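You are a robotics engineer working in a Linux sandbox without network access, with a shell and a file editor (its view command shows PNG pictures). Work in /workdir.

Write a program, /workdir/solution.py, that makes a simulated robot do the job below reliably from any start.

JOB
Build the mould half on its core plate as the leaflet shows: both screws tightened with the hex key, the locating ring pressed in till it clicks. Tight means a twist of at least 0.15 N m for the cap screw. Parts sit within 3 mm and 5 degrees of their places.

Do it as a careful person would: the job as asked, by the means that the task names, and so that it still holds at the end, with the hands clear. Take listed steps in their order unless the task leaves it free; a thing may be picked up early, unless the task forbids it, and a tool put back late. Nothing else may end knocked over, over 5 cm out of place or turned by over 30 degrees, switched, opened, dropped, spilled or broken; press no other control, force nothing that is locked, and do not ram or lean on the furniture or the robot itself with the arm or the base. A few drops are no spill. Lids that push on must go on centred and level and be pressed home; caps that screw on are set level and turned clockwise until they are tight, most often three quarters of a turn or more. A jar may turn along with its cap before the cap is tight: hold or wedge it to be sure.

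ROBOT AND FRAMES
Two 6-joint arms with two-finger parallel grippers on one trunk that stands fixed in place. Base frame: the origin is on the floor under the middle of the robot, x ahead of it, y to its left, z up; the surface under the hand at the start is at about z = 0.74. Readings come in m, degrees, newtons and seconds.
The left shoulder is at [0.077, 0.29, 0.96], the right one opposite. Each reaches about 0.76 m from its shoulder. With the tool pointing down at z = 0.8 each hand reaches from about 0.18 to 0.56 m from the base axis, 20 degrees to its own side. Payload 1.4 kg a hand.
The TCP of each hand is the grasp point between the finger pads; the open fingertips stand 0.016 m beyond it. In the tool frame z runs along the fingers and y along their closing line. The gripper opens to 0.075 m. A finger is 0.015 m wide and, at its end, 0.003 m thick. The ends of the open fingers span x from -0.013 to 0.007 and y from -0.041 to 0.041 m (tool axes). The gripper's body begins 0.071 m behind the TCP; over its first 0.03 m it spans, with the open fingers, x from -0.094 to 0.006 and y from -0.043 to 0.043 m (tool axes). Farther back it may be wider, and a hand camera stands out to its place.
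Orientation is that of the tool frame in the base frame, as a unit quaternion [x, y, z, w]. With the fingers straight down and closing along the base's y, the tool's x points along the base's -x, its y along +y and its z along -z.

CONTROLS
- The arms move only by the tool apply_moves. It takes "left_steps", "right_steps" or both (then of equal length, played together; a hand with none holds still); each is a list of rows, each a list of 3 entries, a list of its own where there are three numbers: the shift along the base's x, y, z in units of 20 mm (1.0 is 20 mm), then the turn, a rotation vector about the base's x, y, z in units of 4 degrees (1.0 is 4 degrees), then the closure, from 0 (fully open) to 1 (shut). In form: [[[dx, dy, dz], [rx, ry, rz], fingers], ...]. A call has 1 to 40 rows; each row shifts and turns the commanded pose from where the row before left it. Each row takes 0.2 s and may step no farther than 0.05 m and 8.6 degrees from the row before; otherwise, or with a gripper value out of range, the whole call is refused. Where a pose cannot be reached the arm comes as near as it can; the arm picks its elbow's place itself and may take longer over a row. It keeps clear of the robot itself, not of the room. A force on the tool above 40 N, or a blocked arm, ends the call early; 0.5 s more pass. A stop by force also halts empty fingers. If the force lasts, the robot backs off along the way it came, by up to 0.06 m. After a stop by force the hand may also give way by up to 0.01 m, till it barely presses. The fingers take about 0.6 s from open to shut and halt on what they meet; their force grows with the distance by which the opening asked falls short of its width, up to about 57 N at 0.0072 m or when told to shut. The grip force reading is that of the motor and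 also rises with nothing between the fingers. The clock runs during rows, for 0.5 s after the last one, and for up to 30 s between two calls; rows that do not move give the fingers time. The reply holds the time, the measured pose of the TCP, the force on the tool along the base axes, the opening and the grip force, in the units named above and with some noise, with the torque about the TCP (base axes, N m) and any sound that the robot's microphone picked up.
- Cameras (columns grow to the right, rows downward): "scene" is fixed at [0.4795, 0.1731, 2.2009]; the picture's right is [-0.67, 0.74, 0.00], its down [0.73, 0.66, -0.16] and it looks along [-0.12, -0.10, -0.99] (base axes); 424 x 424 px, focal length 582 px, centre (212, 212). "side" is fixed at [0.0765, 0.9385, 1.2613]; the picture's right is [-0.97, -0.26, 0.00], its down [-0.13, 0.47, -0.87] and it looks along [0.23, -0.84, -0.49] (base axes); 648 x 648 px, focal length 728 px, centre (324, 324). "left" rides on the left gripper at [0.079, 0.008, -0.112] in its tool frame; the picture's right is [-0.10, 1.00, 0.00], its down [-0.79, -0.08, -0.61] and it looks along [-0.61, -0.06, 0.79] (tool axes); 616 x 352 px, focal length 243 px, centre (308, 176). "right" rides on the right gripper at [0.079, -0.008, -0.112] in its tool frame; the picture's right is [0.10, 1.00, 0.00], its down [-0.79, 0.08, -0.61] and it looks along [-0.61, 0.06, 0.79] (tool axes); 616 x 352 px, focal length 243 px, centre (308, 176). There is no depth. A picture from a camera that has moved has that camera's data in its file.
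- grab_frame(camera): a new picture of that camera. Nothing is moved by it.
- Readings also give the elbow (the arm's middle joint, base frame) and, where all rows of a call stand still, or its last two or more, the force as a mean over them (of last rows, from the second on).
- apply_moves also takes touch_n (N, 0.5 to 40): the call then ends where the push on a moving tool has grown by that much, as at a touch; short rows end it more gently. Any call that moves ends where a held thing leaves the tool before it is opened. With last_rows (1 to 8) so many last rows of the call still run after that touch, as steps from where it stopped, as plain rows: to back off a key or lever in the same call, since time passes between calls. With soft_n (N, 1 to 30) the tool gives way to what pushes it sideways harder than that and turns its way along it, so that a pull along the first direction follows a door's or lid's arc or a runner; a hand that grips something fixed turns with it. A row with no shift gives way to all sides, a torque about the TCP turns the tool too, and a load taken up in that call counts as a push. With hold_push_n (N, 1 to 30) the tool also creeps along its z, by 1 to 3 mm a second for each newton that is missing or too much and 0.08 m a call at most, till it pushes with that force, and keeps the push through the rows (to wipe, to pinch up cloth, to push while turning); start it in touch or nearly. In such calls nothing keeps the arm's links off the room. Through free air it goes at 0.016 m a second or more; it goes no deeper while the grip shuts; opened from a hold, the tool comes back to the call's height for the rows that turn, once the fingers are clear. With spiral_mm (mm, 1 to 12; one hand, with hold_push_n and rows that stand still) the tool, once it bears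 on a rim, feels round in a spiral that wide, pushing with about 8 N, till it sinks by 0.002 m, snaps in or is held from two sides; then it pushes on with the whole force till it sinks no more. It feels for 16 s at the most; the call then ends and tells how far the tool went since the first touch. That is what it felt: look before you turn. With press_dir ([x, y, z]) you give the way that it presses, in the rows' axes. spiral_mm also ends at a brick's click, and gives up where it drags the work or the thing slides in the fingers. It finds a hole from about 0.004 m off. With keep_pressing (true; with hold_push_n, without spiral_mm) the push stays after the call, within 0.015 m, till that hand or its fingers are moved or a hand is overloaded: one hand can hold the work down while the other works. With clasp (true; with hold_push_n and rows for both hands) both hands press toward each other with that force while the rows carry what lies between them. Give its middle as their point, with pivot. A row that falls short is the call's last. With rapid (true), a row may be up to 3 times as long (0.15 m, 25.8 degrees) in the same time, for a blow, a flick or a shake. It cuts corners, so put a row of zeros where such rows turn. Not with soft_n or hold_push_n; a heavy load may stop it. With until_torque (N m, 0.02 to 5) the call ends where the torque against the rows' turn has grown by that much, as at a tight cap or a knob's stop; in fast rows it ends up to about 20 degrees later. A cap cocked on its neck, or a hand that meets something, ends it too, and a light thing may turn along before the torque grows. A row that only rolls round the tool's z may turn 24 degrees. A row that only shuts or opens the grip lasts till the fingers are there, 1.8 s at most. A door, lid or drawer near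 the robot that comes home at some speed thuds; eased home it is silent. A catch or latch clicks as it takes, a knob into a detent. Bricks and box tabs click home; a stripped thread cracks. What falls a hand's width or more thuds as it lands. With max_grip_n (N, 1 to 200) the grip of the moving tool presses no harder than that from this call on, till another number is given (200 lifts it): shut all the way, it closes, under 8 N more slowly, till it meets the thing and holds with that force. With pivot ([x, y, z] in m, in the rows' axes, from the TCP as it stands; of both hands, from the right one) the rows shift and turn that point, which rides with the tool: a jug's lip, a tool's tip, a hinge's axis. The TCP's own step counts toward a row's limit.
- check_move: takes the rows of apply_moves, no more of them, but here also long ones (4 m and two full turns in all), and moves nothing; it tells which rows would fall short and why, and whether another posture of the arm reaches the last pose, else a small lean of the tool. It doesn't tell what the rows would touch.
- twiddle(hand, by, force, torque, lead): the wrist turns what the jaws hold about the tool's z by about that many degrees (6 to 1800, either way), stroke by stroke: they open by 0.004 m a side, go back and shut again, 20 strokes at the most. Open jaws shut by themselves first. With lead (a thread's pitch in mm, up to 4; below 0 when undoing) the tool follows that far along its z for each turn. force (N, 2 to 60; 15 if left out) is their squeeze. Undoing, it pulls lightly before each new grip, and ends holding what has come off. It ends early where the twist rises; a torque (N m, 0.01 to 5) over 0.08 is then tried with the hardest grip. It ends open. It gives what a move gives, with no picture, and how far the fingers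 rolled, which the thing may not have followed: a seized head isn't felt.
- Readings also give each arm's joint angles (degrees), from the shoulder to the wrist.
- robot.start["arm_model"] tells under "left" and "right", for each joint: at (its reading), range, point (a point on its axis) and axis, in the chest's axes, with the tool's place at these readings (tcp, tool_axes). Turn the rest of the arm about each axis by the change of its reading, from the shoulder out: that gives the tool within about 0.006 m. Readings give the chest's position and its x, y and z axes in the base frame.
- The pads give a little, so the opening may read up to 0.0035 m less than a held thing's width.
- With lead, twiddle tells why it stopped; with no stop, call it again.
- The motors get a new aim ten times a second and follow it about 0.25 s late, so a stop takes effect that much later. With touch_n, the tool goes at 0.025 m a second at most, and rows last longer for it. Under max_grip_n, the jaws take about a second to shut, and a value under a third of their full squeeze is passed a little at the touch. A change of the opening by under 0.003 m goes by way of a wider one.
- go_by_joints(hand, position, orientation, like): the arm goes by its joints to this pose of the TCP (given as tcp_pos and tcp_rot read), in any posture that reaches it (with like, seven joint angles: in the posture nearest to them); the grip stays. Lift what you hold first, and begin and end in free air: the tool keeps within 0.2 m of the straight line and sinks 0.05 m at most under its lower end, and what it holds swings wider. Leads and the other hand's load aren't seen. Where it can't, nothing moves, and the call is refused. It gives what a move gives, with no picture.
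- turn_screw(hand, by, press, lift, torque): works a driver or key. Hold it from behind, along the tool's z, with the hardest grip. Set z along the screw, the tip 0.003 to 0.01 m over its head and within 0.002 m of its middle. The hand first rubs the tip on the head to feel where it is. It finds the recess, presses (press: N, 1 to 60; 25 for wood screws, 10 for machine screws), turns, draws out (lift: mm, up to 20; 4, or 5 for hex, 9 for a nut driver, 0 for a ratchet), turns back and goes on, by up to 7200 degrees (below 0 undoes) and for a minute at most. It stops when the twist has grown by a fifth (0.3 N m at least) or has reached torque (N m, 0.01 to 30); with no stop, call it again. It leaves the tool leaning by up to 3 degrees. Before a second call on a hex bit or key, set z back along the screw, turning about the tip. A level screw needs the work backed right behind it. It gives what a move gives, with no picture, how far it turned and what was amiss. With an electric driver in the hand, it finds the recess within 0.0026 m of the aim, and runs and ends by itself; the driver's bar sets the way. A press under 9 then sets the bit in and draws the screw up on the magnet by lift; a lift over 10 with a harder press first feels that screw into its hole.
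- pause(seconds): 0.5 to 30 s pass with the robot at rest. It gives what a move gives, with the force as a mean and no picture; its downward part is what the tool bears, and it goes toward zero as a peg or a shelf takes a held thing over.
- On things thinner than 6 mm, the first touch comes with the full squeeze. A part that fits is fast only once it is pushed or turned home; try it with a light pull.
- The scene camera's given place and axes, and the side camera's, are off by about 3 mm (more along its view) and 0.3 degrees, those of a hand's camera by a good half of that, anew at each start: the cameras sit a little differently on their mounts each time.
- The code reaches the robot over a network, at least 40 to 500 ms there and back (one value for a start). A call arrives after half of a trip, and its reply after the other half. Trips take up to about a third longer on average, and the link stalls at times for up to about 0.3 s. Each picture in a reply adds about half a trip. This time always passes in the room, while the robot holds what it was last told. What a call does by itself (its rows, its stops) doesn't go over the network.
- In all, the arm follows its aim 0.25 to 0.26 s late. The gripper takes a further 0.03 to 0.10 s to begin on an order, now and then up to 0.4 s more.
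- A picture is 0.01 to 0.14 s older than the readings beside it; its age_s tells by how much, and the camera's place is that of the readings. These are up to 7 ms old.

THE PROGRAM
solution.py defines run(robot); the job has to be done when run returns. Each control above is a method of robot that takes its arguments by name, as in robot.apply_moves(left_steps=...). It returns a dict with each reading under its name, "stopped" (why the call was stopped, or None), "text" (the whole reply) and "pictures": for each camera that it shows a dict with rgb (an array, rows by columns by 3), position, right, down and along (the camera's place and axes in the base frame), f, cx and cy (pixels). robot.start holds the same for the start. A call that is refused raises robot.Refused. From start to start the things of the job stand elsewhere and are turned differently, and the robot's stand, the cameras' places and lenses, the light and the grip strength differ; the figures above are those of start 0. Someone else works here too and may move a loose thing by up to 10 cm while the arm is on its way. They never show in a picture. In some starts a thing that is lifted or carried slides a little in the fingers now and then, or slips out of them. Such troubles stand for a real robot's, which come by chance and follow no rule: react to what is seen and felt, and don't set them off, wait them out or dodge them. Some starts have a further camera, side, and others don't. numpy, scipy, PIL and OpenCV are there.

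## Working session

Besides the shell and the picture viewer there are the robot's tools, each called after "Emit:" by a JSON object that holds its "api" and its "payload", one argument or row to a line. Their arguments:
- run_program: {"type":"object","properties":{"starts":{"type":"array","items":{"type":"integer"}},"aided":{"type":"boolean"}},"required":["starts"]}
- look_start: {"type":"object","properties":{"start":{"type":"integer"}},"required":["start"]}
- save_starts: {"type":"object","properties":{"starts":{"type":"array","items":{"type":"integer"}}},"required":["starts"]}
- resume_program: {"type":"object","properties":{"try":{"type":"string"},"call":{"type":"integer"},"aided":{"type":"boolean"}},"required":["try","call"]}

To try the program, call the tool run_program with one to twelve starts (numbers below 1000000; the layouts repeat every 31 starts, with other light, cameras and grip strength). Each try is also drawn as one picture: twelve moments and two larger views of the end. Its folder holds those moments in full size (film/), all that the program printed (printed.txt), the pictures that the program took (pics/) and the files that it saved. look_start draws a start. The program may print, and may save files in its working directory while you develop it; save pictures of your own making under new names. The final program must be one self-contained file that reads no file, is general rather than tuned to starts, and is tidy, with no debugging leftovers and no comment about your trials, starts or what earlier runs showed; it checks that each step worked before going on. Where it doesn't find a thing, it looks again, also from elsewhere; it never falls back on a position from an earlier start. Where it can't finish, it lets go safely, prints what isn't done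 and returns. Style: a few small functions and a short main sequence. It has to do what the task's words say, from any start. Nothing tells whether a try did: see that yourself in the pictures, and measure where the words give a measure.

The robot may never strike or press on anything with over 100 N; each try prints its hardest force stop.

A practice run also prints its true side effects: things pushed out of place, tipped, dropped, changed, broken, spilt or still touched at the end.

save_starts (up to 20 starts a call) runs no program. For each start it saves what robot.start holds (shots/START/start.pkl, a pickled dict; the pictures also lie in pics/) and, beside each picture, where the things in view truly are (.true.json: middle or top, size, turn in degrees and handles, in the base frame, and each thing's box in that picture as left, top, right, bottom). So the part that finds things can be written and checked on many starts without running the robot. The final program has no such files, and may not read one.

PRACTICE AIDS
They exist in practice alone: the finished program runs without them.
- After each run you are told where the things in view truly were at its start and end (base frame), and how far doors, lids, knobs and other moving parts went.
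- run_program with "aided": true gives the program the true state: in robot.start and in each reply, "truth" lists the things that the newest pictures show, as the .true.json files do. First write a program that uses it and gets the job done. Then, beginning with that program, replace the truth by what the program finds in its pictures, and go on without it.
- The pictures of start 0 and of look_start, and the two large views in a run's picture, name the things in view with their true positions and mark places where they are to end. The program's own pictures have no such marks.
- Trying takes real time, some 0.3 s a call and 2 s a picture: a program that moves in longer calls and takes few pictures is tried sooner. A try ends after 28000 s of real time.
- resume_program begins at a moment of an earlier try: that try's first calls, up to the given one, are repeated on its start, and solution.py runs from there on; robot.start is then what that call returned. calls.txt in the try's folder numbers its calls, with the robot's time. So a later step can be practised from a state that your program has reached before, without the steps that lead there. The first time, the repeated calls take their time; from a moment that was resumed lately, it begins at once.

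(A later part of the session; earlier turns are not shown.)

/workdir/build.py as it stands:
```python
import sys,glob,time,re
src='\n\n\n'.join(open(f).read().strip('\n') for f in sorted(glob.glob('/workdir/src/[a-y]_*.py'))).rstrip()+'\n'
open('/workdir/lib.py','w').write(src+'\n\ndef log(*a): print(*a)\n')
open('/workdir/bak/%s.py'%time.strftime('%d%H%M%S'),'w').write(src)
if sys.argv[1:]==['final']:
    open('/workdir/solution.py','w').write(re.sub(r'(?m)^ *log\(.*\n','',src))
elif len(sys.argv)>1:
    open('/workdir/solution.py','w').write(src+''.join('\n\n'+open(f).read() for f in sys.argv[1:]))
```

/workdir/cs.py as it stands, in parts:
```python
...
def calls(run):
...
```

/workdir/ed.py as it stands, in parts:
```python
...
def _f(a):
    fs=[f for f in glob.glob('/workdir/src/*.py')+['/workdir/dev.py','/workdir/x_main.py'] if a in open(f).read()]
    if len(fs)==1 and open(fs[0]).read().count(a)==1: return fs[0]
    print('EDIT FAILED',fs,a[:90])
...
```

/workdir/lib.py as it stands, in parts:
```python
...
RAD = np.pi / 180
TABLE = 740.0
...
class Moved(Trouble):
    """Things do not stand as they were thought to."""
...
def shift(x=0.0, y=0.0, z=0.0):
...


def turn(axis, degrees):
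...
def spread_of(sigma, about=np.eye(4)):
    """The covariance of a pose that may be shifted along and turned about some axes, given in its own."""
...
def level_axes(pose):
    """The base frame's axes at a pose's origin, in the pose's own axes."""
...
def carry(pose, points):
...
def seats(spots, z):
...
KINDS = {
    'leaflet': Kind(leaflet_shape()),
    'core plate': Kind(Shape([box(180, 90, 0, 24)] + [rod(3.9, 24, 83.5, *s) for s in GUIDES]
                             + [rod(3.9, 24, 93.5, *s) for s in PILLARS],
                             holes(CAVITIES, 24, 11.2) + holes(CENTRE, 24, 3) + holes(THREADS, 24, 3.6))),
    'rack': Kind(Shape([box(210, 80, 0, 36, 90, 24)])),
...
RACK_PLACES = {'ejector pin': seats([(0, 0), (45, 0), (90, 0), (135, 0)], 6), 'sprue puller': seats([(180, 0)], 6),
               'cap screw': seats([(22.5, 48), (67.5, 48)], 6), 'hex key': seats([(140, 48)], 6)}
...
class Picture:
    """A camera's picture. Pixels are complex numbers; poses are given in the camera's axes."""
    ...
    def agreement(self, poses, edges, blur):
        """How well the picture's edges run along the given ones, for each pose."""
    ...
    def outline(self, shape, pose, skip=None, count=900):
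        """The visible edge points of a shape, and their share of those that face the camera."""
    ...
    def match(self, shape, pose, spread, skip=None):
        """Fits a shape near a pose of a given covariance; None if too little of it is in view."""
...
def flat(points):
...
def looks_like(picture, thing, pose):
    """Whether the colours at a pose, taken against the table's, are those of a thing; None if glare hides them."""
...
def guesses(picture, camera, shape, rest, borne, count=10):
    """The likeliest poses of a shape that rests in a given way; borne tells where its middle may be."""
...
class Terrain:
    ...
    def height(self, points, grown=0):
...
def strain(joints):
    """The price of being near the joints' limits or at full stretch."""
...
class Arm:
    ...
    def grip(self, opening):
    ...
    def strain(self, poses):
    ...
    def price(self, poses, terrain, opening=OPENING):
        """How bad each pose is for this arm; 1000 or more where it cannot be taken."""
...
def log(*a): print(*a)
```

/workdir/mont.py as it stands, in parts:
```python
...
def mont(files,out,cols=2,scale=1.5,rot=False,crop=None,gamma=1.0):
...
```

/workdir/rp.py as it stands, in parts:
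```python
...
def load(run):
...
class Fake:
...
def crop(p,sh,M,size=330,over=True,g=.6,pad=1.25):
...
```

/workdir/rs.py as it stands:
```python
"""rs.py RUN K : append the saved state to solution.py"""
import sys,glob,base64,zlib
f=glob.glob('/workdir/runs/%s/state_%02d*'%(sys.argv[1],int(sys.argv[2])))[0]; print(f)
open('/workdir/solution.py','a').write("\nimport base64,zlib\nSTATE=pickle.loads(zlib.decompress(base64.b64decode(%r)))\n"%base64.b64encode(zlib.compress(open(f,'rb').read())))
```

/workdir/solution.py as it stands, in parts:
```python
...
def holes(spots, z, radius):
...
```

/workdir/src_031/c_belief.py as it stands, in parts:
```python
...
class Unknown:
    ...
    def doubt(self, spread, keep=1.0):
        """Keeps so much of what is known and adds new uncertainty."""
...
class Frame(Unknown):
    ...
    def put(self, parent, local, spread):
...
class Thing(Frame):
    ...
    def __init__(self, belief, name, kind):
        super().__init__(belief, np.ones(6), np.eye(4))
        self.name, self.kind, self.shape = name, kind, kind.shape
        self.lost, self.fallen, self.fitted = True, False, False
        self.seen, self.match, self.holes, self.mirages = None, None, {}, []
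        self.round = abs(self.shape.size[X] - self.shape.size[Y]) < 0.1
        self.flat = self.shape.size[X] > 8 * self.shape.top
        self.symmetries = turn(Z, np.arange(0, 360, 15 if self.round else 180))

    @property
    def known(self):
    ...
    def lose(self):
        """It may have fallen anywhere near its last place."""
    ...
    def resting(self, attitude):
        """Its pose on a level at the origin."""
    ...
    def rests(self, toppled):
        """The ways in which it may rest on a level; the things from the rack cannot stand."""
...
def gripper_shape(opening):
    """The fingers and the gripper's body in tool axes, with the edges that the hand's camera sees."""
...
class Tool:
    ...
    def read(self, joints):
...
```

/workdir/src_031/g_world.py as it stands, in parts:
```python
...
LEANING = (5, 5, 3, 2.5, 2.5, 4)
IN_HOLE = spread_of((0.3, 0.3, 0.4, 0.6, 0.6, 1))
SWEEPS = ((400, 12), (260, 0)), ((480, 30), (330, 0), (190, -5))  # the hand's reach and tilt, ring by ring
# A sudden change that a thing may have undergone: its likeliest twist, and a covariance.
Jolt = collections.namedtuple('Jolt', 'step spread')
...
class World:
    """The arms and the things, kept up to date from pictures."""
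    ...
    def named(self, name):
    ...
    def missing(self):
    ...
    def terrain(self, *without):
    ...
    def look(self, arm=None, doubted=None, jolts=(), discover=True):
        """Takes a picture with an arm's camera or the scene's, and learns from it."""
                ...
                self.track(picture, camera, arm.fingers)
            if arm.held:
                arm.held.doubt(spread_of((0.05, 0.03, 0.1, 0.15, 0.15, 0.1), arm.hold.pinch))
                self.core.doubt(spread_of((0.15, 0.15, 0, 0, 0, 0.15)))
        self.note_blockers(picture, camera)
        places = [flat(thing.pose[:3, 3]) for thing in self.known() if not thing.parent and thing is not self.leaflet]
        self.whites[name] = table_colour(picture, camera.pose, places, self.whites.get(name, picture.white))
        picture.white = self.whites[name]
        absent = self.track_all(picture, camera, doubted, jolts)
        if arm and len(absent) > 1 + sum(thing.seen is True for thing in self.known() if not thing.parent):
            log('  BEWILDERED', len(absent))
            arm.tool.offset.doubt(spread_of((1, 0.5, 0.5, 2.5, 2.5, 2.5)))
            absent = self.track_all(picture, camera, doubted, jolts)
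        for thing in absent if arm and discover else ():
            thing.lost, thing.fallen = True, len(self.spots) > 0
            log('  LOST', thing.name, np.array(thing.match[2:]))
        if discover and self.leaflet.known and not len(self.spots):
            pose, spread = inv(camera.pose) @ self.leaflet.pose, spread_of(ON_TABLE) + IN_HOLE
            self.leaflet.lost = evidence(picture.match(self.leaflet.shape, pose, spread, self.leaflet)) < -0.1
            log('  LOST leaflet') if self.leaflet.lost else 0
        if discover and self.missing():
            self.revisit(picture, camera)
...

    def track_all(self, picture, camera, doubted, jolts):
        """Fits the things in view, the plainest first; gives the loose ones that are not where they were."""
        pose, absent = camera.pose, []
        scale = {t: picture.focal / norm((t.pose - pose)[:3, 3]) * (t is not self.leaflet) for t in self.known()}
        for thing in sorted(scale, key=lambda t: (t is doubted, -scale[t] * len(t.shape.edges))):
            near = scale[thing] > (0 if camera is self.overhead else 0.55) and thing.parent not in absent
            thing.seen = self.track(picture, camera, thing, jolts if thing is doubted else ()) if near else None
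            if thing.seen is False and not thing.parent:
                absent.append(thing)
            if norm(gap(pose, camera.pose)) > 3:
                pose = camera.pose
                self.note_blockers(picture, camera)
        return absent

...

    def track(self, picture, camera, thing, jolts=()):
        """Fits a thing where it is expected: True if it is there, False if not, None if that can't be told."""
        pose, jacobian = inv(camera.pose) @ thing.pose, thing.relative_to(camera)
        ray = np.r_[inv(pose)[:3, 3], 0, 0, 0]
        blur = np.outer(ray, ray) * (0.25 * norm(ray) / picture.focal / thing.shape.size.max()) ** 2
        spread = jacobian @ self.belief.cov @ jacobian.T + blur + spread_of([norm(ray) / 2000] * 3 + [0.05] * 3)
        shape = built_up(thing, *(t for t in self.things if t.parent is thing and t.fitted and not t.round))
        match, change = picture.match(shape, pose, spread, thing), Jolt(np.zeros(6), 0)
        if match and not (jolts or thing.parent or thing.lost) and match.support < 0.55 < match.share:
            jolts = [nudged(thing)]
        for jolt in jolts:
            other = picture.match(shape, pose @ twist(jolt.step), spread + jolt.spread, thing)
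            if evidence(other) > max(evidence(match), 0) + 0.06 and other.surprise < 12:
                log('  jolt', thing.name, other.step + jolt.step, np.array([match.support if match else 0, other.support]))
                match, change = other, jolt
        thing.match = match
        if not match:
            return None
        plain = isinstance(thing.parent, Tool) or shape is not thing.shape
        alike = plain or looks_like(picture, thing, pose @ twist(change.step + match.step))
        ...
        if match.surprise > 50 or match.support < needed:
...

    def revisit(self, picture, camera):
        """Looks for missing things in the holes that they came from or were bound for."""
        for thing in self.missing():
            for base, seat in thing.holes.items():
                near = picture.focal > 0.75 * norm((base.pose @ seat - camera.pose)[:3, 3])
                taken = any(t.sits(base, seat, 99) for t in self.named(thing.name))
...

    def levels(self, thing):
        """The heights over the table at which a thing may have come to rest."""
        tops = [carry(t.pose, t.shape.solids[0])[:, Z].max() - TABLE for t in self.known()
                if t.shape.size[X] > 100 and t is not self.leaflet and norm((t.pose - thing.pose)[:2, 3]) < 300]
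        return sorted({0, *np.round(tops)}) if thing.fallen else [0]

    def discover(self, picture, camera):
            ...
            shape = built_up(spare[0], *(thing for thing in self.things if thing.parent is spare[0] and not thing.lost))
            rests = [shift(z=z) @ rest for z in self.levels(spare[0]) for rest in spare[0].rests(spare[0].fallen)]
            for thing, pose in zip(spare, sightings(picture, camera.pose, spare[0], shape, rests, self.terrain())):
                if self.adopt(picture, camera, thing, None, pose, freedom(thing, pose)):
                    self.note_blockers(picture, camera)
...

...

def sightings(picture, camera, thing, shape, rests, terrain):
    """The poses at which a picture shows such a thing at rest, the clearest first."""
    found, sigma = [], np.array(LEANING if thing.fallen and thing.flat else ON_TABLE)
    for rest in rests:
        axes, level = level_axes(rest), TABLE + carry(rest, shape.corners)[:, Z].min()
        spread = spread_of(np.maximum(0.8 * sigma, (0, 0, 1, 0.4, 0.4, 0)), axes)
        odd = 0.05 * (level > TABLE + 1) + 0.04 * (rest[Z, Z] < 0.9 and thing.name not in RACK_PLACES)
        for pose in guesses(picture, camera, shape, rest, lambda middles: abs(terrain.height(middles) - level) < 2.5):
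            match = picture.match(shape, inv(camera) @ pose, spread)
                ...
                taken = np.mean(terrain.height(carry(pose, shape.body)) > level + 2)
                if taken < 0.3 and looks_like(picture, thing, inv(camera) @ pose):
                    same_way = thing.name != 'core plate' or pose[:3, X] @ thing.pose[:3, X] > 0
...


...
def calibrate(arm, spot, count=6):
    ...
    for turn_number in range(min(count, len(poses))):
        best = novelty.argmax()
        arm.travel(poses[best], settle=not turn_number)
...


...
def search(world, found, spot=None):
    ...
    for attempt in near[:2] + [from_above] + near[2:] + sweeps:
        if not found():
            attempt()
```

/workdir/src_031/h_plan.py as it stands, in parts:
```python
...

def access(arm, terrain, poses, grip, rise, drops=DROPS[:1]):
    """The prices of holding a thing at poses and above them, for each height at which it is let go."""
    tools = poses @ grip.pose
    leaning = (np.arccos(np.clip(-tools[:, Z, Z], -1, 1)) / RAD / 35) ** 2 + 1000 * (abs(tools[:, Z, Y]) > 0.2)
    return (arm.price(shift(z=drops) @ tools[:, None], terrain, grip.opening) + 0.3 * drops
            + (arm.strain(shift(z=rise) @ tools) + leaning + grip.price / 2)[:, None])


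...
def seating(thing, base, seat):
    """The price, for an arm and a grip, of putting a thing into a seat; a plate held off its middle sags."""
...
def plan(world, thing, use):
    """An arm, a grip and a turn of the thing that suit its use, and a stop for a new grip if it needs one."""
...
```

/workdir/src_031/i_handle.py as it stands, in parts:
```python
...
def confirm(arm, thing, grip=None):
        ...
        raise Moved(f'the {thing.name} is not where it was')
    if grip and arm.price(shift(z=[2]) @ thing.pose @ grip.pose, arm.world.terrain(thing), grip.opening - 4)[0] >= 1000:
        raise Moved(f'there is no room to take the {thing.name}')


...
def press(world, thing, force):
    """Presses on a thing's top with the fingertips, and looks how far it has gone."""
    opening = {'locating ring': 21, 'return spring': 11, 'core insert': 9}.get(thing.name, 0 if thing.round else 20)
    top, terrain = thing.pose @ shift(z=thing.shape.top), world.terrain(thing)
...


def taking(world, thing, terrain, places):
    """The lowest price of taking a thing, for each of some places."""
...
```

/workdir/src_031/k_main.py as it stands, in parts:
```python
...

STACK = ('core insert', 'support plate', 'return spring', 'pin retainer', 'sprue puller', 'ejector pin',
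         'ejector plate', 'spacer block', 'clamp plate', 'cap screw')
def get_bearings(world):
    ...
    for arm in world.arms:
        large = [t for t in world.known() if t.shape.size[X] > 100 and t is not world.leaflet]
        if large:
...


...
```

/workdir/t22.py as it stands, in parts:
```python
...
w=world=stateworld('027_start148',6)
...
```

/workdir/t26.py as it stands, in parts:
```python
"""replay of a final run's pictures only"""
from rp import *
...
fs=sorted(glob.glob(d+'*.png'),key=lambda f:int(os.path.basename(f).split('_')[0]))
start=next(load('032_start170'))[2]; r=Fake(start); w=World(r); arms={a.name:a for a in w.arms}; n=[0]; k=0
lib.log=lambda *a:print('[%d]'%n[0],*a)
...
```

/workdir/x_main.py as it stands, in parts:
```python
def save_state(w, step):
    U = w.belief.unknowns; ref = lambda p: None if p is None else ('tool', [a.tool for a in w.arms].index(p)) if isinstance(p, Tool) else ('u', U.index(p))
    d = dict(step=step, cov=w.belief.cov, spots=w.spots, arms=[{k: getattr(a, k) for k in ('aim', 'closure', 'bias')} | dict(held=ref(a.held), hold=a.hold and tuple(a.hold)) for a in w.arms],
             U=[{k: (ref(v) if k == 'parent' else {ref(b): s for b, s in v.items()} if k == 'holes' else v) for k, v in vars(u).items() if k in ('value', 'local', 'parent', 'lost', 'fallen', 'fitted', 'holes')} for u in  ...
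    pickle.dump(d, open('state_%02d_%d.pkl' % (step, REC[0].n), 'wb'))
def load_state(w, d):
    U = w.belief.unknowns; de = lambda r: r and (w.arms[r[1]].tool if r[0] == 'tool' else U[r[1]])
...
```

View /workdir/v/a.png

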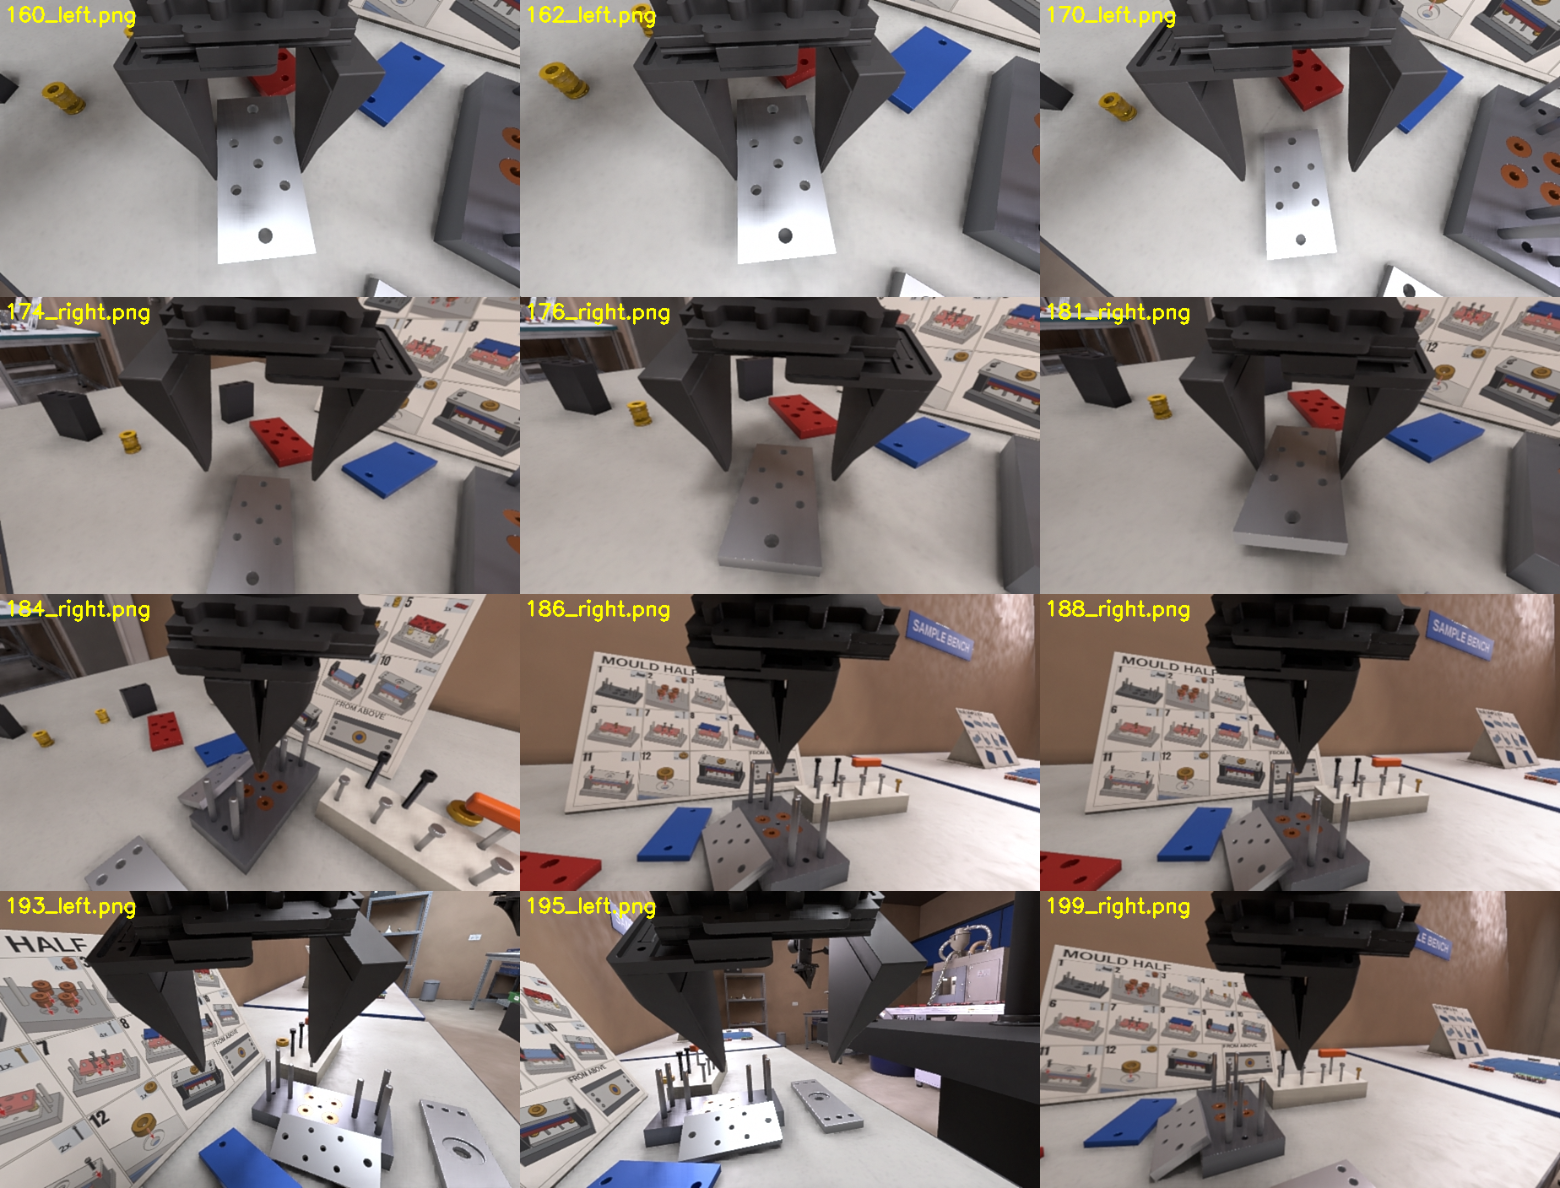

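```bash
cd /workdir && python - <<'E'
def sub(f,a,b):
    s=open('src/'+f).read(); assert s.count(a)==1,(f,a,s.count(a)); open('src/'+f,'w').write(s.replace(a,b))
g='g_world.py'
sub(g,"""IN_HOLE = spread_of(""","""PROPPED = *turn(X, np.array([12, 24, 35, 46])), *turn(Y, np.array([10, 20]))  # how a plate may lean on something
IN_HOLE = spread_of(""")
sub(g,"""        absent = self.track_all(picture, camera, doubted, jolts)
        if arm and len(absent) > 1 + sum(thing.seen is True for thing in self.known() if not thing.parent):
            log('  BEWILDERED', len(absent))
            arm.tool.offset.doubt(spread_of((1, 0.5, 0.5, 2.5, 2.5, 2.5)))
            absent = self.track_all(picture, camera, doubted, jolts)
""","""        if arm and self.all_off(picture, camera):
            log('  BEWILDERED')
            arm.tool.offset.doubt(spread_of((0.4, 0.2, 0.2, 1, 1, 1)))
            arm.tool.play.doubt(spread_of((0.7, 1.2, 1.5, 2, 1.5, 1.5)))
        absent = self.track_all(picture, camera, doubted, jolts)
""")
sub(g,"""    def track_all(self""","""    def all_off(self, picture, camera):
        \"\"\"Whether most loose things in view are off their places, so that it is the arm that is misjudged.\"\"\"
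        near = [t for t in self.things[1:] if t.known and not t.parent
                and picture.focal > 0.55 * norm((t.pose - camera.pose)[:3, 3])]
        matches = [picture.match(*self.expected(picture, camera, thing)[:3], thing) for thing in near]
        return sum(1 if match.support < 0.4 else -1 for match in matches if match and match.share > 0.4) > 1

    def track_all(self""")
sub(g,'''    def track(self, picture, camera, thing, jolts=()):
        """Fits a thing where it is expected: True if it is there, False if not, None if that can't be told."""
''','''    def expected(self, picture, camera, thing):
        """A thing's shape, and its pose before a camera with that pose's covariance and Jacobian."""
''')
sub(g,'''and t.fitted and not t.round))
''','''and t.fitted and not t.round))
        return shape, pose, spread, jacobian

    def track(self, picture, camera, thing, jolts=()):
        """Fits a thing where it is expected: True if it is there, False if not, None if that can't be told."""
        shape, pose, spread, jacobian = self.expected(picture, camera, thing)
''')
sub(g,'''    def levels(self, thing):
        """The heights over the table at which a thing may have come to rest."""
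        tops = [carry(t.pose, t.shape.solids[0])[:, Z].max() - TABLE for t in self.known()
                if t.shape.size[X] > 100 and t is not self.leaflet and norm((t.pose - thing.pose)[:2, 3]) < 300]
        return sorted({0, *np.round(tops)}) if thing.fallen else [0]
''','''    def rests(self, thing):
        """The ways in which a thing may rest: on the table or, once it has fallen, on or against a large thing."""
        if not thing.fallen:
            return thing.rests(False)
        tops = [carry(t.pose, t.shape.solids[0])[:, Z].max() - TABLE for t in self.known()
                if t.large and norm((t.pose - thing.pose)[:2, 3]) < 300]
        level = [shift(z=z) @ rest for z in sorted({0, *np.round(tops)}) for rest in thing.rests(True)]
        return level + [thing.resting(attitude) for attitude in PROPPED if thing.flat]
''')
sub(g,'''            rests = [shift(z=z) @ rest for z in self.levels(spare[0]) for rest in spare[0].rests(spare[0].fallen)]
            for thing, pose in zip(spare, sightings(picture, camera.pose, spare[0], shape, rests, self.terrain())):
''','''            for thing, pose in zip(spare, sightings(self, picture, camera.pose, spare[0], shape)):
''')
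sub(g,'''def sightings(picture, camera, thing, shape, rests, terrain):''','''def sightings(world, picture, camera, thing, shape):''')
sub(g,'''    for rest in rests:
        axes, level = level_axes(rest), TABLE + carry(rest, shape.corners)[:, Z].min()
''','''    terrain, ground = world.terrain(), world.terrain(*(t for t in world.things[1:] if thing.fallen and not t.large))
    for rest in world.rests(thing):
        axes, level = level_axes(rest), TABLE + carry(rest, shape.corners)[:, Z].min()
''')
sub(g,'''        odd = 0.05 * (level > TABLE + 1) + 0.04 * (rest[Z, Z] < 0.9 and thing.name not in RACK_PLACES)
        for pose in guesses(picture, camera, shape, rest, lambda middles: abs(terrain.height(middles) - level) < 2.5):''','''        odd = 0.05 * (level > TABLE + 1) + 0.04 * (rest[Z, Z] < 0.99 and thing.name not in RACK_PLACES)
        leaning = thing.flat and rest[Z, Z] < 0.99
        for pose in guesses(picture, camera, shape, rest, lambda middles: abs(ground.height(middles) - level) < 2.5):''')
sub(g,'''                if taken < 0.3 and looks_like(picture, thing, inv(camera) @ pose):''','''                possible = propped and taken < 0.45 if leaning else taken < 0.3
                if possible and looks_like(picture, thing, inv(camera) @ pose):''')
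sub(g,"best = novelty.argmax()","best = np.argmax(novelty - 1000 * (arm.strain(poses) > 5))")
sub('c_belief.py',"""        self.flat = self.shape.size[X] > 8 * self.shape.top
""","""        self.flat = self.shape.size[X] > 8 * self.shape.top
        self.large = self.shape.size[X] > 100 and name != 'leaflet'
""")
sub('k_main.py',"[t for t in world.known() if t.shape.size[X] > 100 and t is not world.leaflet]","[thing for thing in world.known() if thing.large]")
sub('h_plan.py','''def access(arm''','''def eased(tools):
    """Poses of slanting jaws, raised by as much as the arm gives while the lower finger slides on the table."""
    return shift(z=12 * abs(tools[..., Z, Y])) @ tools


def access(arm''')
sub('h_plan.py',"""    leaning = (np.arccos(np.clip(-tools[:, Z, Z], -1, 1)) / RAD / 35) ** 2 + 1000 * (abs(tools[:, Z, Y]) > 0.2)
    return (arm.price(shift(z=drops) @ tools[:, None], terrain""","""    slanting = abs(tools[:, Z, Y]) > (0.8 if grip.width > 50 else 0.2)
    leaning = (np.arccos(np.clip(-tools[:, Z, Z], -1, 1)) / RAD / 35) ** 2 + 1000 * slanting
    return (arm.price(shift(z=drops) @ eased(tools)[:, None], terrain""")
sub('i_handle.py',"""    if grip and arm.price(shift(z=[2]) @ thing.pose @ grip.pose, arm.world.terrain(thing), grip.opening - 4)[0] >= 1000:
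        raise Moved(f'there is no room to take the {thing.name}')
""","""    if grip:
        poses = shift(z=[2]) @ eased(thing.pose @ grip.pose)
        if arm.price(poses, arm.world.terrain(thing), grip.opening - 4)[0] >= 1000:
            raise Moved(f'there is no room to take the {thing.name}')
""")
E
python build.py
cat > t29.py <<'E'
from rp import *
d='runs/031_start158/pics/'
def get(f):
    j=json.load(open(f[:-3]+'json')); j['rgb']=cv2.imread(f)[...,::-1].copy(); return j
fs=sorted(glob.glob(d+'*.png'),key=lambda f:int(os.path.basename(f).split('_')[0]))
start=next(load('032_start170'))[2]; start['pictures']['scene']=get(d+'000_scene.png'); r=Fake(start); w=World(r); arms={a.name:a for a in w.arms}; n=[0]; k=0; ims=[]
lib.log=lambda *a:print('[%d]'%n[0],*a) if n[0]>10 else 0
pl=w.named('support plate')[0]
for f in fs:
    n[0],cam=os.path.basename(f)[:-4].split('_'); n[0]=int(n[0])
    if not n[0] or 48<n[0]<184: continue
    if n[0]>222: break
    r.cur={'pictures':{cam:get(f)}}; arm=arms.get(cam); k+=1
    if k==2:
        for t in w.known(): t.lost=bool(t.match and t.match.share<.85 and not t.parent)
    if n[0]==184:
        w.spots=np.array([flat(t.pose[:3,3]) for t in w.known() if t is not w.leaflet]); print([t.name for t in w.missing()])
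        for t,s in zip(w.named('core insert'),KINDS['core insert'].seats): t.put(w.core,s,IN_HOLE); t.lost=False; t.fitted=True
        pl.put(None,shift(470,0,860),IN_HOLE); pl.lose()
        exec(open('x_main.py').read().split('def load_state')[0].replace("('aim', 'closure', 'bias')","()").replace("'state_%02d_%d.pkl' % (step, REC[0].n)","'/workdir/runs/031_start158/state_05_x.pkl'")); save_state(w,5)
    if arm:
        p=Picture(r.cur['pictures'][cam]); M=inv(arm.camera.local)@arm.fingers.local
        arm.opening=max((75,36,21,0),key=lambda o:p.agreement(M[None],p.outline(gripper_shape(o),M)[0][:200],2.0)[0])
    if n[0]>=184: pl.lose()
    t0=time.time(); p=w.look(arm)
    if n[0]>=184 and pl.known:
        print('   tilt %.1f'%np.degrees(np.arccos(pl.pose[2,2])),'%.1fs'%(time.time()-t0),'taking',taking(w,pl,w.terrain(pl),pl.pose[None]))
        c=arm.camera if arm else w.overhead; ims.append(crop(p,pl.shape,inv(c.pose)@pl.pose))
        lib.peer=lambda *a:0
        try: plan(w,pl,seating(pl,w.core,pl.kind.seats[0]))
        except Trouble as e: print(e)
mont(ims,'v/a.png',5,1)
E
(python t26.py 031_start170 135 > /tmp/a170 2>&1 &) ; python t29.py | cut -c1-200; sed -n '/^37 /,$p' /tmp/a170 | head -24 | cut -c1-200; grep found /tmp/a170 | tail -4
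```

```text
[42]   LOST core insert [0.05 1.   0.17]
[42]   found core insert  [ 253.6  -199.1   740.01] 1.0 [0.91 1.   1.7 ]
[]
[184]   found support plate  [471.77   0.52 757.2 ] 0.9 [0.84 0.83 0.  ]
   tilt 28.4 1.7s taking [0.95]
[184] plan support plate left tilt 30 x 0 w 56 price 4.6 take 1.4 use 1.0 
[186]   jolt ejector plate [-2.16 -3.04 -1.29  0.02 -0.08 -0.9 ] [0.42 0.69]
[186]   found support plate  [471.     3.13 755.96] 0.9 [0.93 0.89 0.22]
   tilt 27.9 1.3s taking [1.27]
[186] plan support plate left tilt 30 x 0 w 56 price 4.6 take 1.4 use 1.0 
[188]   found support plate  [470.87   3.1  756.05] 0.9 [0.92 0.89 0.26]
   tilt 27.9 1.3s taking [1.27]
[188] plan support plate left tilt 30 x 0 w 56 price 4.6 take 1.4 use 1.0 
[193]   found support plate  [472.71   3.2  756.47] 0.8 [0.93 0.86 1.44]
   tilt 32.9 1.5s taking [1.49]
[193] plan support plate left tilt 30 x 0 w 56 price 5.4 take 2.2 use 1.0 
[195]   found support plate  [472.56   5.31 756.44] 0.9 [0.84 0.97 0.02]
   tilt 28.6 1.2s taking [1.3]
[195] plan support plate left tilt 30 x 0 w 56 price 5.1 take 1.9 use 1.0 
[199]   found support plate  [470.88   2.7  755.98] 0.9 [0.84 1.   0.  ]
   tilt 27.7 1.4s taking [1.26]
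[199] plan support plate left tilt 30 x 0 w 56 price 4.6 take 1.4 use 1.0 
[201]   found support plate  [ 473.44 -132.43  744.89] 0.9 [0.52 0.55 1.17]
   tilt 31.4 1.2s taking [1009.86]
no arm can bring the support plate to its place
[204]   found support plate  [470.83   3.94 758.24] 0.9 [0.87 1.   0.18]
   tilt 27.0 1.7s taking [0.74]
[204] plan support plate left tilt 30 x 0 w 56 price 4.5 take 1.3 use 1.0 
[207]   found support plate  [473.22   4.95 756.59] 0.9 [0.88 0.97 0.02]
   tilt 29.5 1.2s taking [1.34]
[207] plan support plate left tilt 30 x 0 w 56 price 5.2 take 1.9 use 1.0 
[210]   found support plate  [471.02   3.16 756.11] 0.9 [0.94 0.88 0.02]
   tilt 28.0 1.2s taking [1.27]
[210] plan support plate left tilt 30 x 0 w 56 price 4.6 take 1.4 use 1.0 
[216]   found support plate  [473.57   0.38 753.35] 0.8 [0.86 1.   1.04]
   tilt 35.1 1.5s taking [1009.62]
no arm can bring the support plate to its place
[222]   found support plate  [471.58   3.26 756.16] 0.9 [0.89 0.82 0.3 ]
   tilt 27.7 1.6s taking [1.26]
[222] plan support plate left tilt 30 x 0 w 56 price 4.6 take 1.4 use 1.0 
37 75 q [ -4.  -0. 121.  40. -39. -56.] off [-0.17 -0.26 -1.26 -4.64  0.5   2.65] play [ 0.01 -0.   -0.03] base [-28.13   5.22  -4.     0.08  -0.57] sag [0.05 0.06 0.24] core [461.72 -87.86] True
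[39]   BEWILDERED
39 75 q [26. 58. 31. 89. -2. -5.] off [-0.2  -0.33 -1.35 -4.79  0.4   2.59] play [ 0.28 -6.53 -0.08] base [-27.72   5.24  -4.61   0.11  -0.62] sag [0.06 0.06 0.23] core [461.71 -87.83] True
42 36 q [ 12.  17. 127.  38.  -0.  -2.] off [-0.12 -0.5  -1.03 -4.27  0.91  2.5 ] play [-0.  0.  0.] base [-27.87   5.35  -3.31   0.09  -0.61] sag [0.05 0.06 0.19] core [461.67 -87.8 ] None
44 36 q [ 11.  23. 126.  24.  -2.  -4.] off [-0.05 -0.4  -0.86 -4.58  0.74  2.57] play [-0.02 -0.   -0.02] base [-27.46   4.67  -2.2    0.08  -0.6 ] sag [0.05 0.06 0.13] core [462.02 -87.96] True
47 36 q [ 12.  23. 125.  27.  -1.  -4.] off [-0.05 -0.37 -0.79 -4.69  0.67  2.56] play [-0.02  0.    0.01] base [-27.35   4.65  -1.8    0.06  -0.58] sag [0.04 0.06 0.12] core [462.19 -87.97] True
[51]   LOST core insert [0.08 1.   0.1 ]
51 21 q [ 12.  22. 124.  29.  -1.  -4.] off [-0.09 -0.4  -0.78 -4.67  0.65  2.56] play [-0.02 -0.    0.01] base [-27.39   4.67  -1.84   0.05  -0.58] sag [0.04 0.05 0.13] core [462.22 -88.01] True
55 21 q [ 23.  56.  60.  59.  -3. -14.] off [-0.06 -0.05 -0.66 -5.25  0.58  2.64] play [ 0.02 -0.01 -0.06] base [-27.6    4.41   0.35  -0.01  -0.53] sag [0.04 0.07 0.06] core [462.18 -88.11] True
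58 21 q [23. 48. 78. 49. -1. -4.] off [-0.07 -0.05 -0.59 -5.33  0.54  2.63] play [ 0.03 -0.03 -0.13] base [-27.59   4.6    0.65  -0.04  -0.48] sag [0.04 0.05 0.05] core [462.21 -88.13] True
61 21 q [24. 50. 78. 47. -1. -4.] off [-0.04 -0.05 -0.58 -5.36  0.5   2.65] play [ 0.02 -0.02 -0.07] base [-27.62   4.48   0.78  -0.05  -0.45] sag [0.04 0.05 0.04] core [462.18 -88.13] True
63 21 q [24. 50. 78. 47. -2. -4.] off [-0.03 -0.07 -0.57 -5.37  0.46  2.65] play [-0.   -0.03 -0.07] base [-27.6    4.44   0.79  -0.06  -0.43] sag [0.03 0.05 0.04] core [462.18 -88.14] True
66 21 q [24. 50. 78. 48. -2. -4.] off [-0.02 -0.09 -0.55 -5.38  0.43  2.65] play [ 0.01 -0.02 -0.08] base [-27.58   4.45   0.85  -0.07  -0.41] sag [0.03 0.05 0.04] core [462.2  -88.15] True
68 21 q [24. 50. 78. 48. -2. -4.] off [-0.01 -0.1  -0.55 -5.39  0.41  2.65] play [-0.   -0.03 -0.08] base [-27.59   4.42   0.86  -0.07  -0.39] sag [0.03 0.05 0.04] core [462.2  -88.15] True
[74]   jolt core insert [-1.81  0.39 -0.57  0.01 -0.    0.34] [0.27 0.81]
74 36 q [23. 48. 75. 55. -1. -5.] off [ 0.06 -0.01 -0.44 -5.55  0.36  2.71] play [ 0.03 -0.04 -0.12] base [-27.52   4.2    1.5   -0.12  -0.38] sag [0.03 0.04 0.04] core [462.16 -88.24] True
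77 36 q [21. 36. 80. 57.  2. -6.] off [ 0.14  0.08 -0.43 -5.57  0.35  2.82] play [ 0.   -0.03 -0.06] base [-27.79   3.87   1.76  -0.17  -0.38] sag [0.02 0.03 0.01] core [461.87 -88.29] True
79 36 q [32. 31. 89. 55. 26. 61.] off [ 0.07  0.23 -0.5  -5.54  0.34  2.79] play [ 0.03 -0.02 -0.04] base [-28.22   3.96   2.2   -0.24  -0.29] sag [0.01 0.02 0.03] core [461.65 -88.63] True
81 36 q [31. 28. 89. 57.  8. 29.] off [ 0.06  0.42 -0.53 -5.55  0.36  2.8 ] play [ 0.02 -0.03 -0.04] base [-28.68   3.94   2.6   -0.24  -0.31] sag [0.01 0.01 0.02] core [461.42 -88.77] True
84 36 q [29. 23. 97. 55.  8. 29.] off [ 0.07  0.44 -0.52 -5.55  0.37  2.79] play [-0.01 -0.03 -0.01] base [-29.01   3.75   2.73  -0.23  -0.3 ] sag [0.01 0.01 0.03] core [461.15 -89.01] True
86 36 q [  7.  28.  87.  64. -29. -80.] off [ 0.07  0.36 -0.51 -5.53  0.35  2.77] play [-0.01 -0.   -0.01] base [-28.91   3.75   2.49  -0.23  -0.29] sag [0.01 0.01 0.03] core [461.16 -88.98] True
[89]   found ejector plate  [411.54 462.95 740.  ] 1.0 [0.95 0.58 0.  ]
[91]   jolt core insert [-1.64  0.27 -0.13  0.01 -0.   -0.46] [0.36 0.77]
91 36 q [16. 56. 51. 59.  2.  3.] off [ 0.12  0.29 -0.55 -5.49  0.39  2.8 ] play [-0.1   0.24 -0.03] base [-28.62   3.58   2.31  -0.22  -0.25] sag [0.01 0.02 0.1 ] core [461.28 -88.96] True
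[1]   found return spring  [492.81 338.47 740.  ] 1.0 [0.65 1.   0.04]
[8]   found return spring  [566.38  92.54 740.  ] 1.0 [0.95 1.   0.66]
[89]   found ejector plate  [411.54 462.95 740.  ] 1.0 [0.95 0.58 0.  ]
[118]   found core insert  [ 441.61 -111.67  764.  ] 1.0 [0.94 1.   0.06]
```

View /workdir/v/a.png

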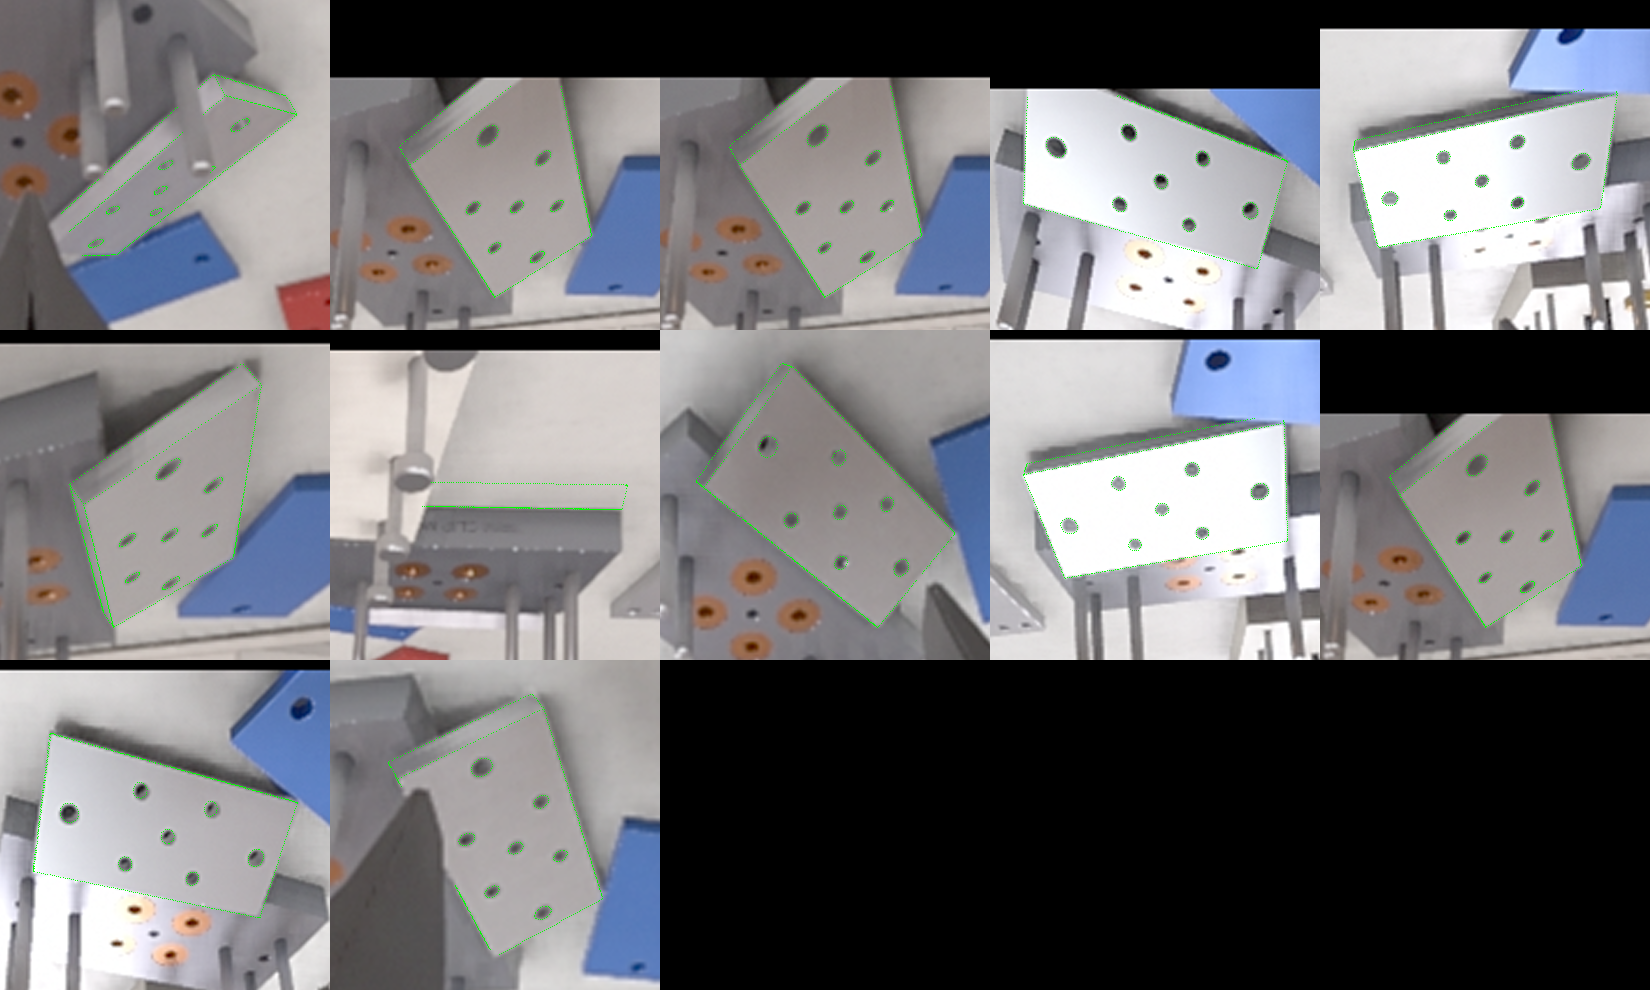

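```bash
cd /workdir && python - <<'E'
def sub(f,a,b):
    s=open('src/'+f).read(); assert s.count(a)==1,(f,a,s.count(a)); open('src/'+f,'w').write(s.replace(a,b))
g='g_world.py'
sub(g,'''        odd = 0.05 * (level > TABLE + 1) + 0.04 * (rest[Z, Z] < 0.99 and thing.name not in RACK_PLACES)
        leaning = thing.flat and rest[Z, Z] < 0.99
''','''        leaning = thing.flat and rest[Z, Z] < 0.99
        odd = 0.11 if leaning else 0.05 * (level > TABLE + 1) + 0.04 * (rest[Z, Z] < 0.9 and not thing.racked)
'''.replace("0.11 if leaning else 0.05 * (level > TABLE + 1) + 0.04 * (rest[Z, Z] < 0.9 and not thing.racked)","0.05 * (level > TABLE + 1) + 0.04 * (rest[Z, Z] < 0.99 and thing.name not in RACK_PLACES) + 0.07 * leaning"))
sub(g,'''        """Looks for missing things in the holes that they came from or were bound for."""
        for thing in self.missing():
            for base, seat in thing.holes.items():
''','''        """Looks for missing things in the holes that they came from, or that they or their twins were bound for."""
        for thing in self.missing():
            for base, seat in [(base, seat) for twin in self.named(thing.name) for base, seat in twin.holes.items()
                               if twin is thing or base is self.core]:
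''')
sub(g,"""        if not found():
            attempt()""","""        if not found() and max(arm.reply['time'] for arm in world.arms) < PATIENCE:
            attempt()""")
sub(g,"# A sudden change that","PATIENCE = 5400  # seconds, after which nothing is searched for any more\n# A sudden change that")
import glob,os
fs=sorted(int(os.path.basename(f).split('_')[0]) for f in glob.glob('runs/031_start158/pics/*.png')); fs=[f for f in fs if f]
gs=[int(l.split()[0]) for l in open('runs/031_start158/calls.txt') if 'grab' in l]
print(len(fs),len(gs),[(f,g) for f,g in zip(fs,gs) if 174<=f<=188])
E
cat > x_lean.py <<'E'
_install = install
def install(world, name, seat):
    if name != 'support plate': raise KeyboardInterrupt
    _install(world, name, seat)
CAP[0] = 90
E
python build.py dev.py x_lean.py x_main.py; python rs.py 031_start158 5; python -c "import ast;ast.parse(open('solution.py').read())"; python t29.py | grep -c "plan"
```

```text
171 171 [(174, 145), (176, 147), (181, 151), (184, 154), (186, 156), (188, 158)]
/workdir/runs/031_start158/state_05_x.pkl
9
```

Emit:
{"api": "resume_program", "payload": {
  "try": "031_start158",
  "call": 153
}}

```text
start 158: the program ran to its end; ended at 371 s after 30 calls; force stops 0; side effects: none; picture: runs/033_start158/film.png
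truly, at the start (base frame, m): core plate middle [0.49, -0.06, 0.787], turned -3.0 degrees; support plate middle [0.346, 0.254, 0.745], turned -157.0 degrees; pin retainer middle [0.511, 0.196, 0.746], turned -119.0 degrees; ejector plate middle [0.55, 0.054, 0.744], turned -19.0 degrees; clamp plate middle [0.325, -0.064, 0.746], turned 88.0 degrees; core insert middle [0.381, 0.078, 0.751], turned -66.0 degrees; ejector pin middle [0.523, -0.15, 0.78], turned -97.0 degrees; core insert middle [0.339, -0.185, 0.751], turned -96.0 degrees; ejector pin middle [0.517, -0.194, 0.78], turned -97.0 degrees; core insert middle [0.317, -0.246, 0.751], turned 6.0 degrees; ejector pin middle [0.512, -0.239, 0.78], turned -97.0 degrees; core insert middle [0.406, -0.165, 0.751], turned -174.0 degrees; ejector pin middle [0.506, -0.284, 0.78], turned -97.0 degrees; sprue puller middle [0.501, -0.328, 0.774], turned -97.0 degrees; return spring middle [0.358, 0.329, 0.753], turned 100.0 degrees; spacer block middle [0.528, 0.3, 0.771], turned 80.0 degrees
truly, at the end (base frame, m): core plate middle [0.49, -0.06, 0.787], turned -3.0 degrees; support plate middle [0.49, -0.061, 0.769], turned 177.0 degrees; pin retainer middle [0.511, 0.196, 0.746], turned -119.0 degrees; ejector plate middle [0.552, 0.056, 0.744], turned -20.0 degrees; clamp plate middle [0.325, -0.064, 0.746], turned 88.0 degrees; core insert middle [0.473, -0.075, 0.752], turned -152.0 degrees; ejector pin middle [0.523, -0.15, 0.78], turned -97.0 degrees; core insert middle [0.507, -0.077, 0.752], turned -1.0 degrees; ejector pin middle [0.517, -0.194, 0.78], turned -97.0 degrees; core insert middle [0.508, -0.045, 0.752], turned 32.0 degrees; ejector pin middle [0.512, -0.239, 0.78], turned -97.0 degrees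; core insert middle [0.474, -0.044, 0.752], turned -97.0 degrees; ejector pin middle [0.506, -0.284, 0.78], turned -97.0 degrees; sprue puller middle [0.501, -0.328, 0.774], turned -97.0 degrees; return spring middle [0.358, 0.329, 0.753], turned 100.0 degrees; spacer block middle [0.528, 0.3, 0.771], turned 80.0 degrees
```

```bash
cd /workdir && cp final_031.py solution.py; cut -c1-170 runs/033*/out.txt; python t29.py | cut -c1-120 | grep -v plan
```

```text
[0] === STEP 6 install support plate t=316
[3]   jolt ejector plate [-0.44 -2.79 -0.5  -0.    0.   -0.87] [0.55 0.81]
[3]   found support plate  [472.62   3.37 755.77] 0.9 [0.87 0.98 0.08]
[3] plan support plate left tilt 30 x 0 w 56 price 5.2 take 2.0 use 1.0 
[12]   width 55.3 [ 0.96 -0.8   1.37  0.15 -0.02 -0.16]
[14]   hold True [ 0.96  0.9  11.09] [-0.64  0.31 -0.82  0.18  0.12  0.1 ]
[21]   sink to 53 [-0.55  0.15 53.76  0.05 -0.1  -0.05]
[22]   sink to 29 [-0.98 -0.39 29.79  0.06 -0.1  -0.02]
[23]   sink to 5 [-0.88  0.12  6.37 -0.29 -0.26  0.03]
[24]   sink to -1 [-0.84  0.25  0.44 -0.18 -0.12  0.06]
[28]   left True [0.89 0.59 7.54] [-0.55 -0.12  0.24  0.04 -0.2   0.01]
[28] === STEP 7 install return spring t=370
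Traceback (most recent call last):
  File "solution.py", line 2076, in run
    try: main(r)
         ~~~~^^^
  File "solution.py", line 2043, in run
    while steps and persist(world, *steps[0][1:]):
                    ~~~~~~~^^^^^^^^^^^^^^^^^^^^^^
  File "solution.py", line 2111, in persist
    ok = _persist(w, *a); save_state(w, STEP[0]); return ok
  File "solution.py", line 2029, in persist
    step(world, *arguments)
    ~~~~^^^^^^^^^^^^^^^^^^^
  File "solution.py", line 2088, in install
    if name != 'support plate': raise KeyboardInterrupt
                                ^^^^^^^^^^^^^^^^^^^^^^^
KeyboardInterrupt
END calls 28 real 37 cpu 4
[42]   LOST core insert [0.05 1.   0.17]
[42]   found core insert  [ 253.6  -199.1   740.01] 1.0 [0.91 1.   1.7 ]
[]
[184]   found support plate  [471.77   0.52 757.2 ] 0.9 [0.84 0.83 0.  ]
   tilt 28.4 1.8s taking [0.95]
[186]   jolt ejector plate [-2.16 -3.04 -1.29  0.02 -0.08 -0.9 ] [0.42 0.69]
[186]   found support plate  [471.     3.13 755.96] 0.9 [0.93 0.89 0.22]
   tilt 27.9 1.5s taking [1.27]
[188]   found support plate  [470.87   3.1  756.05] 0.9 [0.92 0.89 0.26]
   tilt 27.9 1.2s taking [1.27]
[193]   found support plate  [472.71   3.2  756.47] 0.8 [0.93 0.86 1.44]
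   tilt 32.9 1.5s taking [1.49]
[195]   found support plate  [472.56   5.31 756.44] 0.9 [0.84 0.97 0.02]
   tilt 28.6 1.1s taking [1.3]
[199]   found support plate  [470.88   2.7  755.98] 0.9 [0.84 1.   0.  ]
   tilt 27.7 1.3s taking [1.26]
[204]   found support plate  [470.5    3.91 758.42] 0.9 [0.85 1.   0.15]
   tilt 27.2 1.7s taking [0.74]
[207]   found support plate  [473.03   4.91 756.6 ] 0.9 [0.88 0.98 0.  ]
   tilt 29.5 1.2s taking [1.34]
[210]   found support plate  [470.73   3.11 756.16] 0.9 [0.94 0.87 0.16]
   tilt 28.0 1.3s taking [1.27]
[216]   found support plate  [624.46 -17.84 760.24] 0.8 [0.91 0.72 1.84]
   tilt 41.4 1.5s taking [2006.9]
no arm can bring the support plate to its place
[222]   found support plate  [610.16  94.38 762.36] 0.9 [0.91 0.89 0.19]
   tilt 30.0 1.8s taking [2003.31]
no arm can bring the support plate to its place
```

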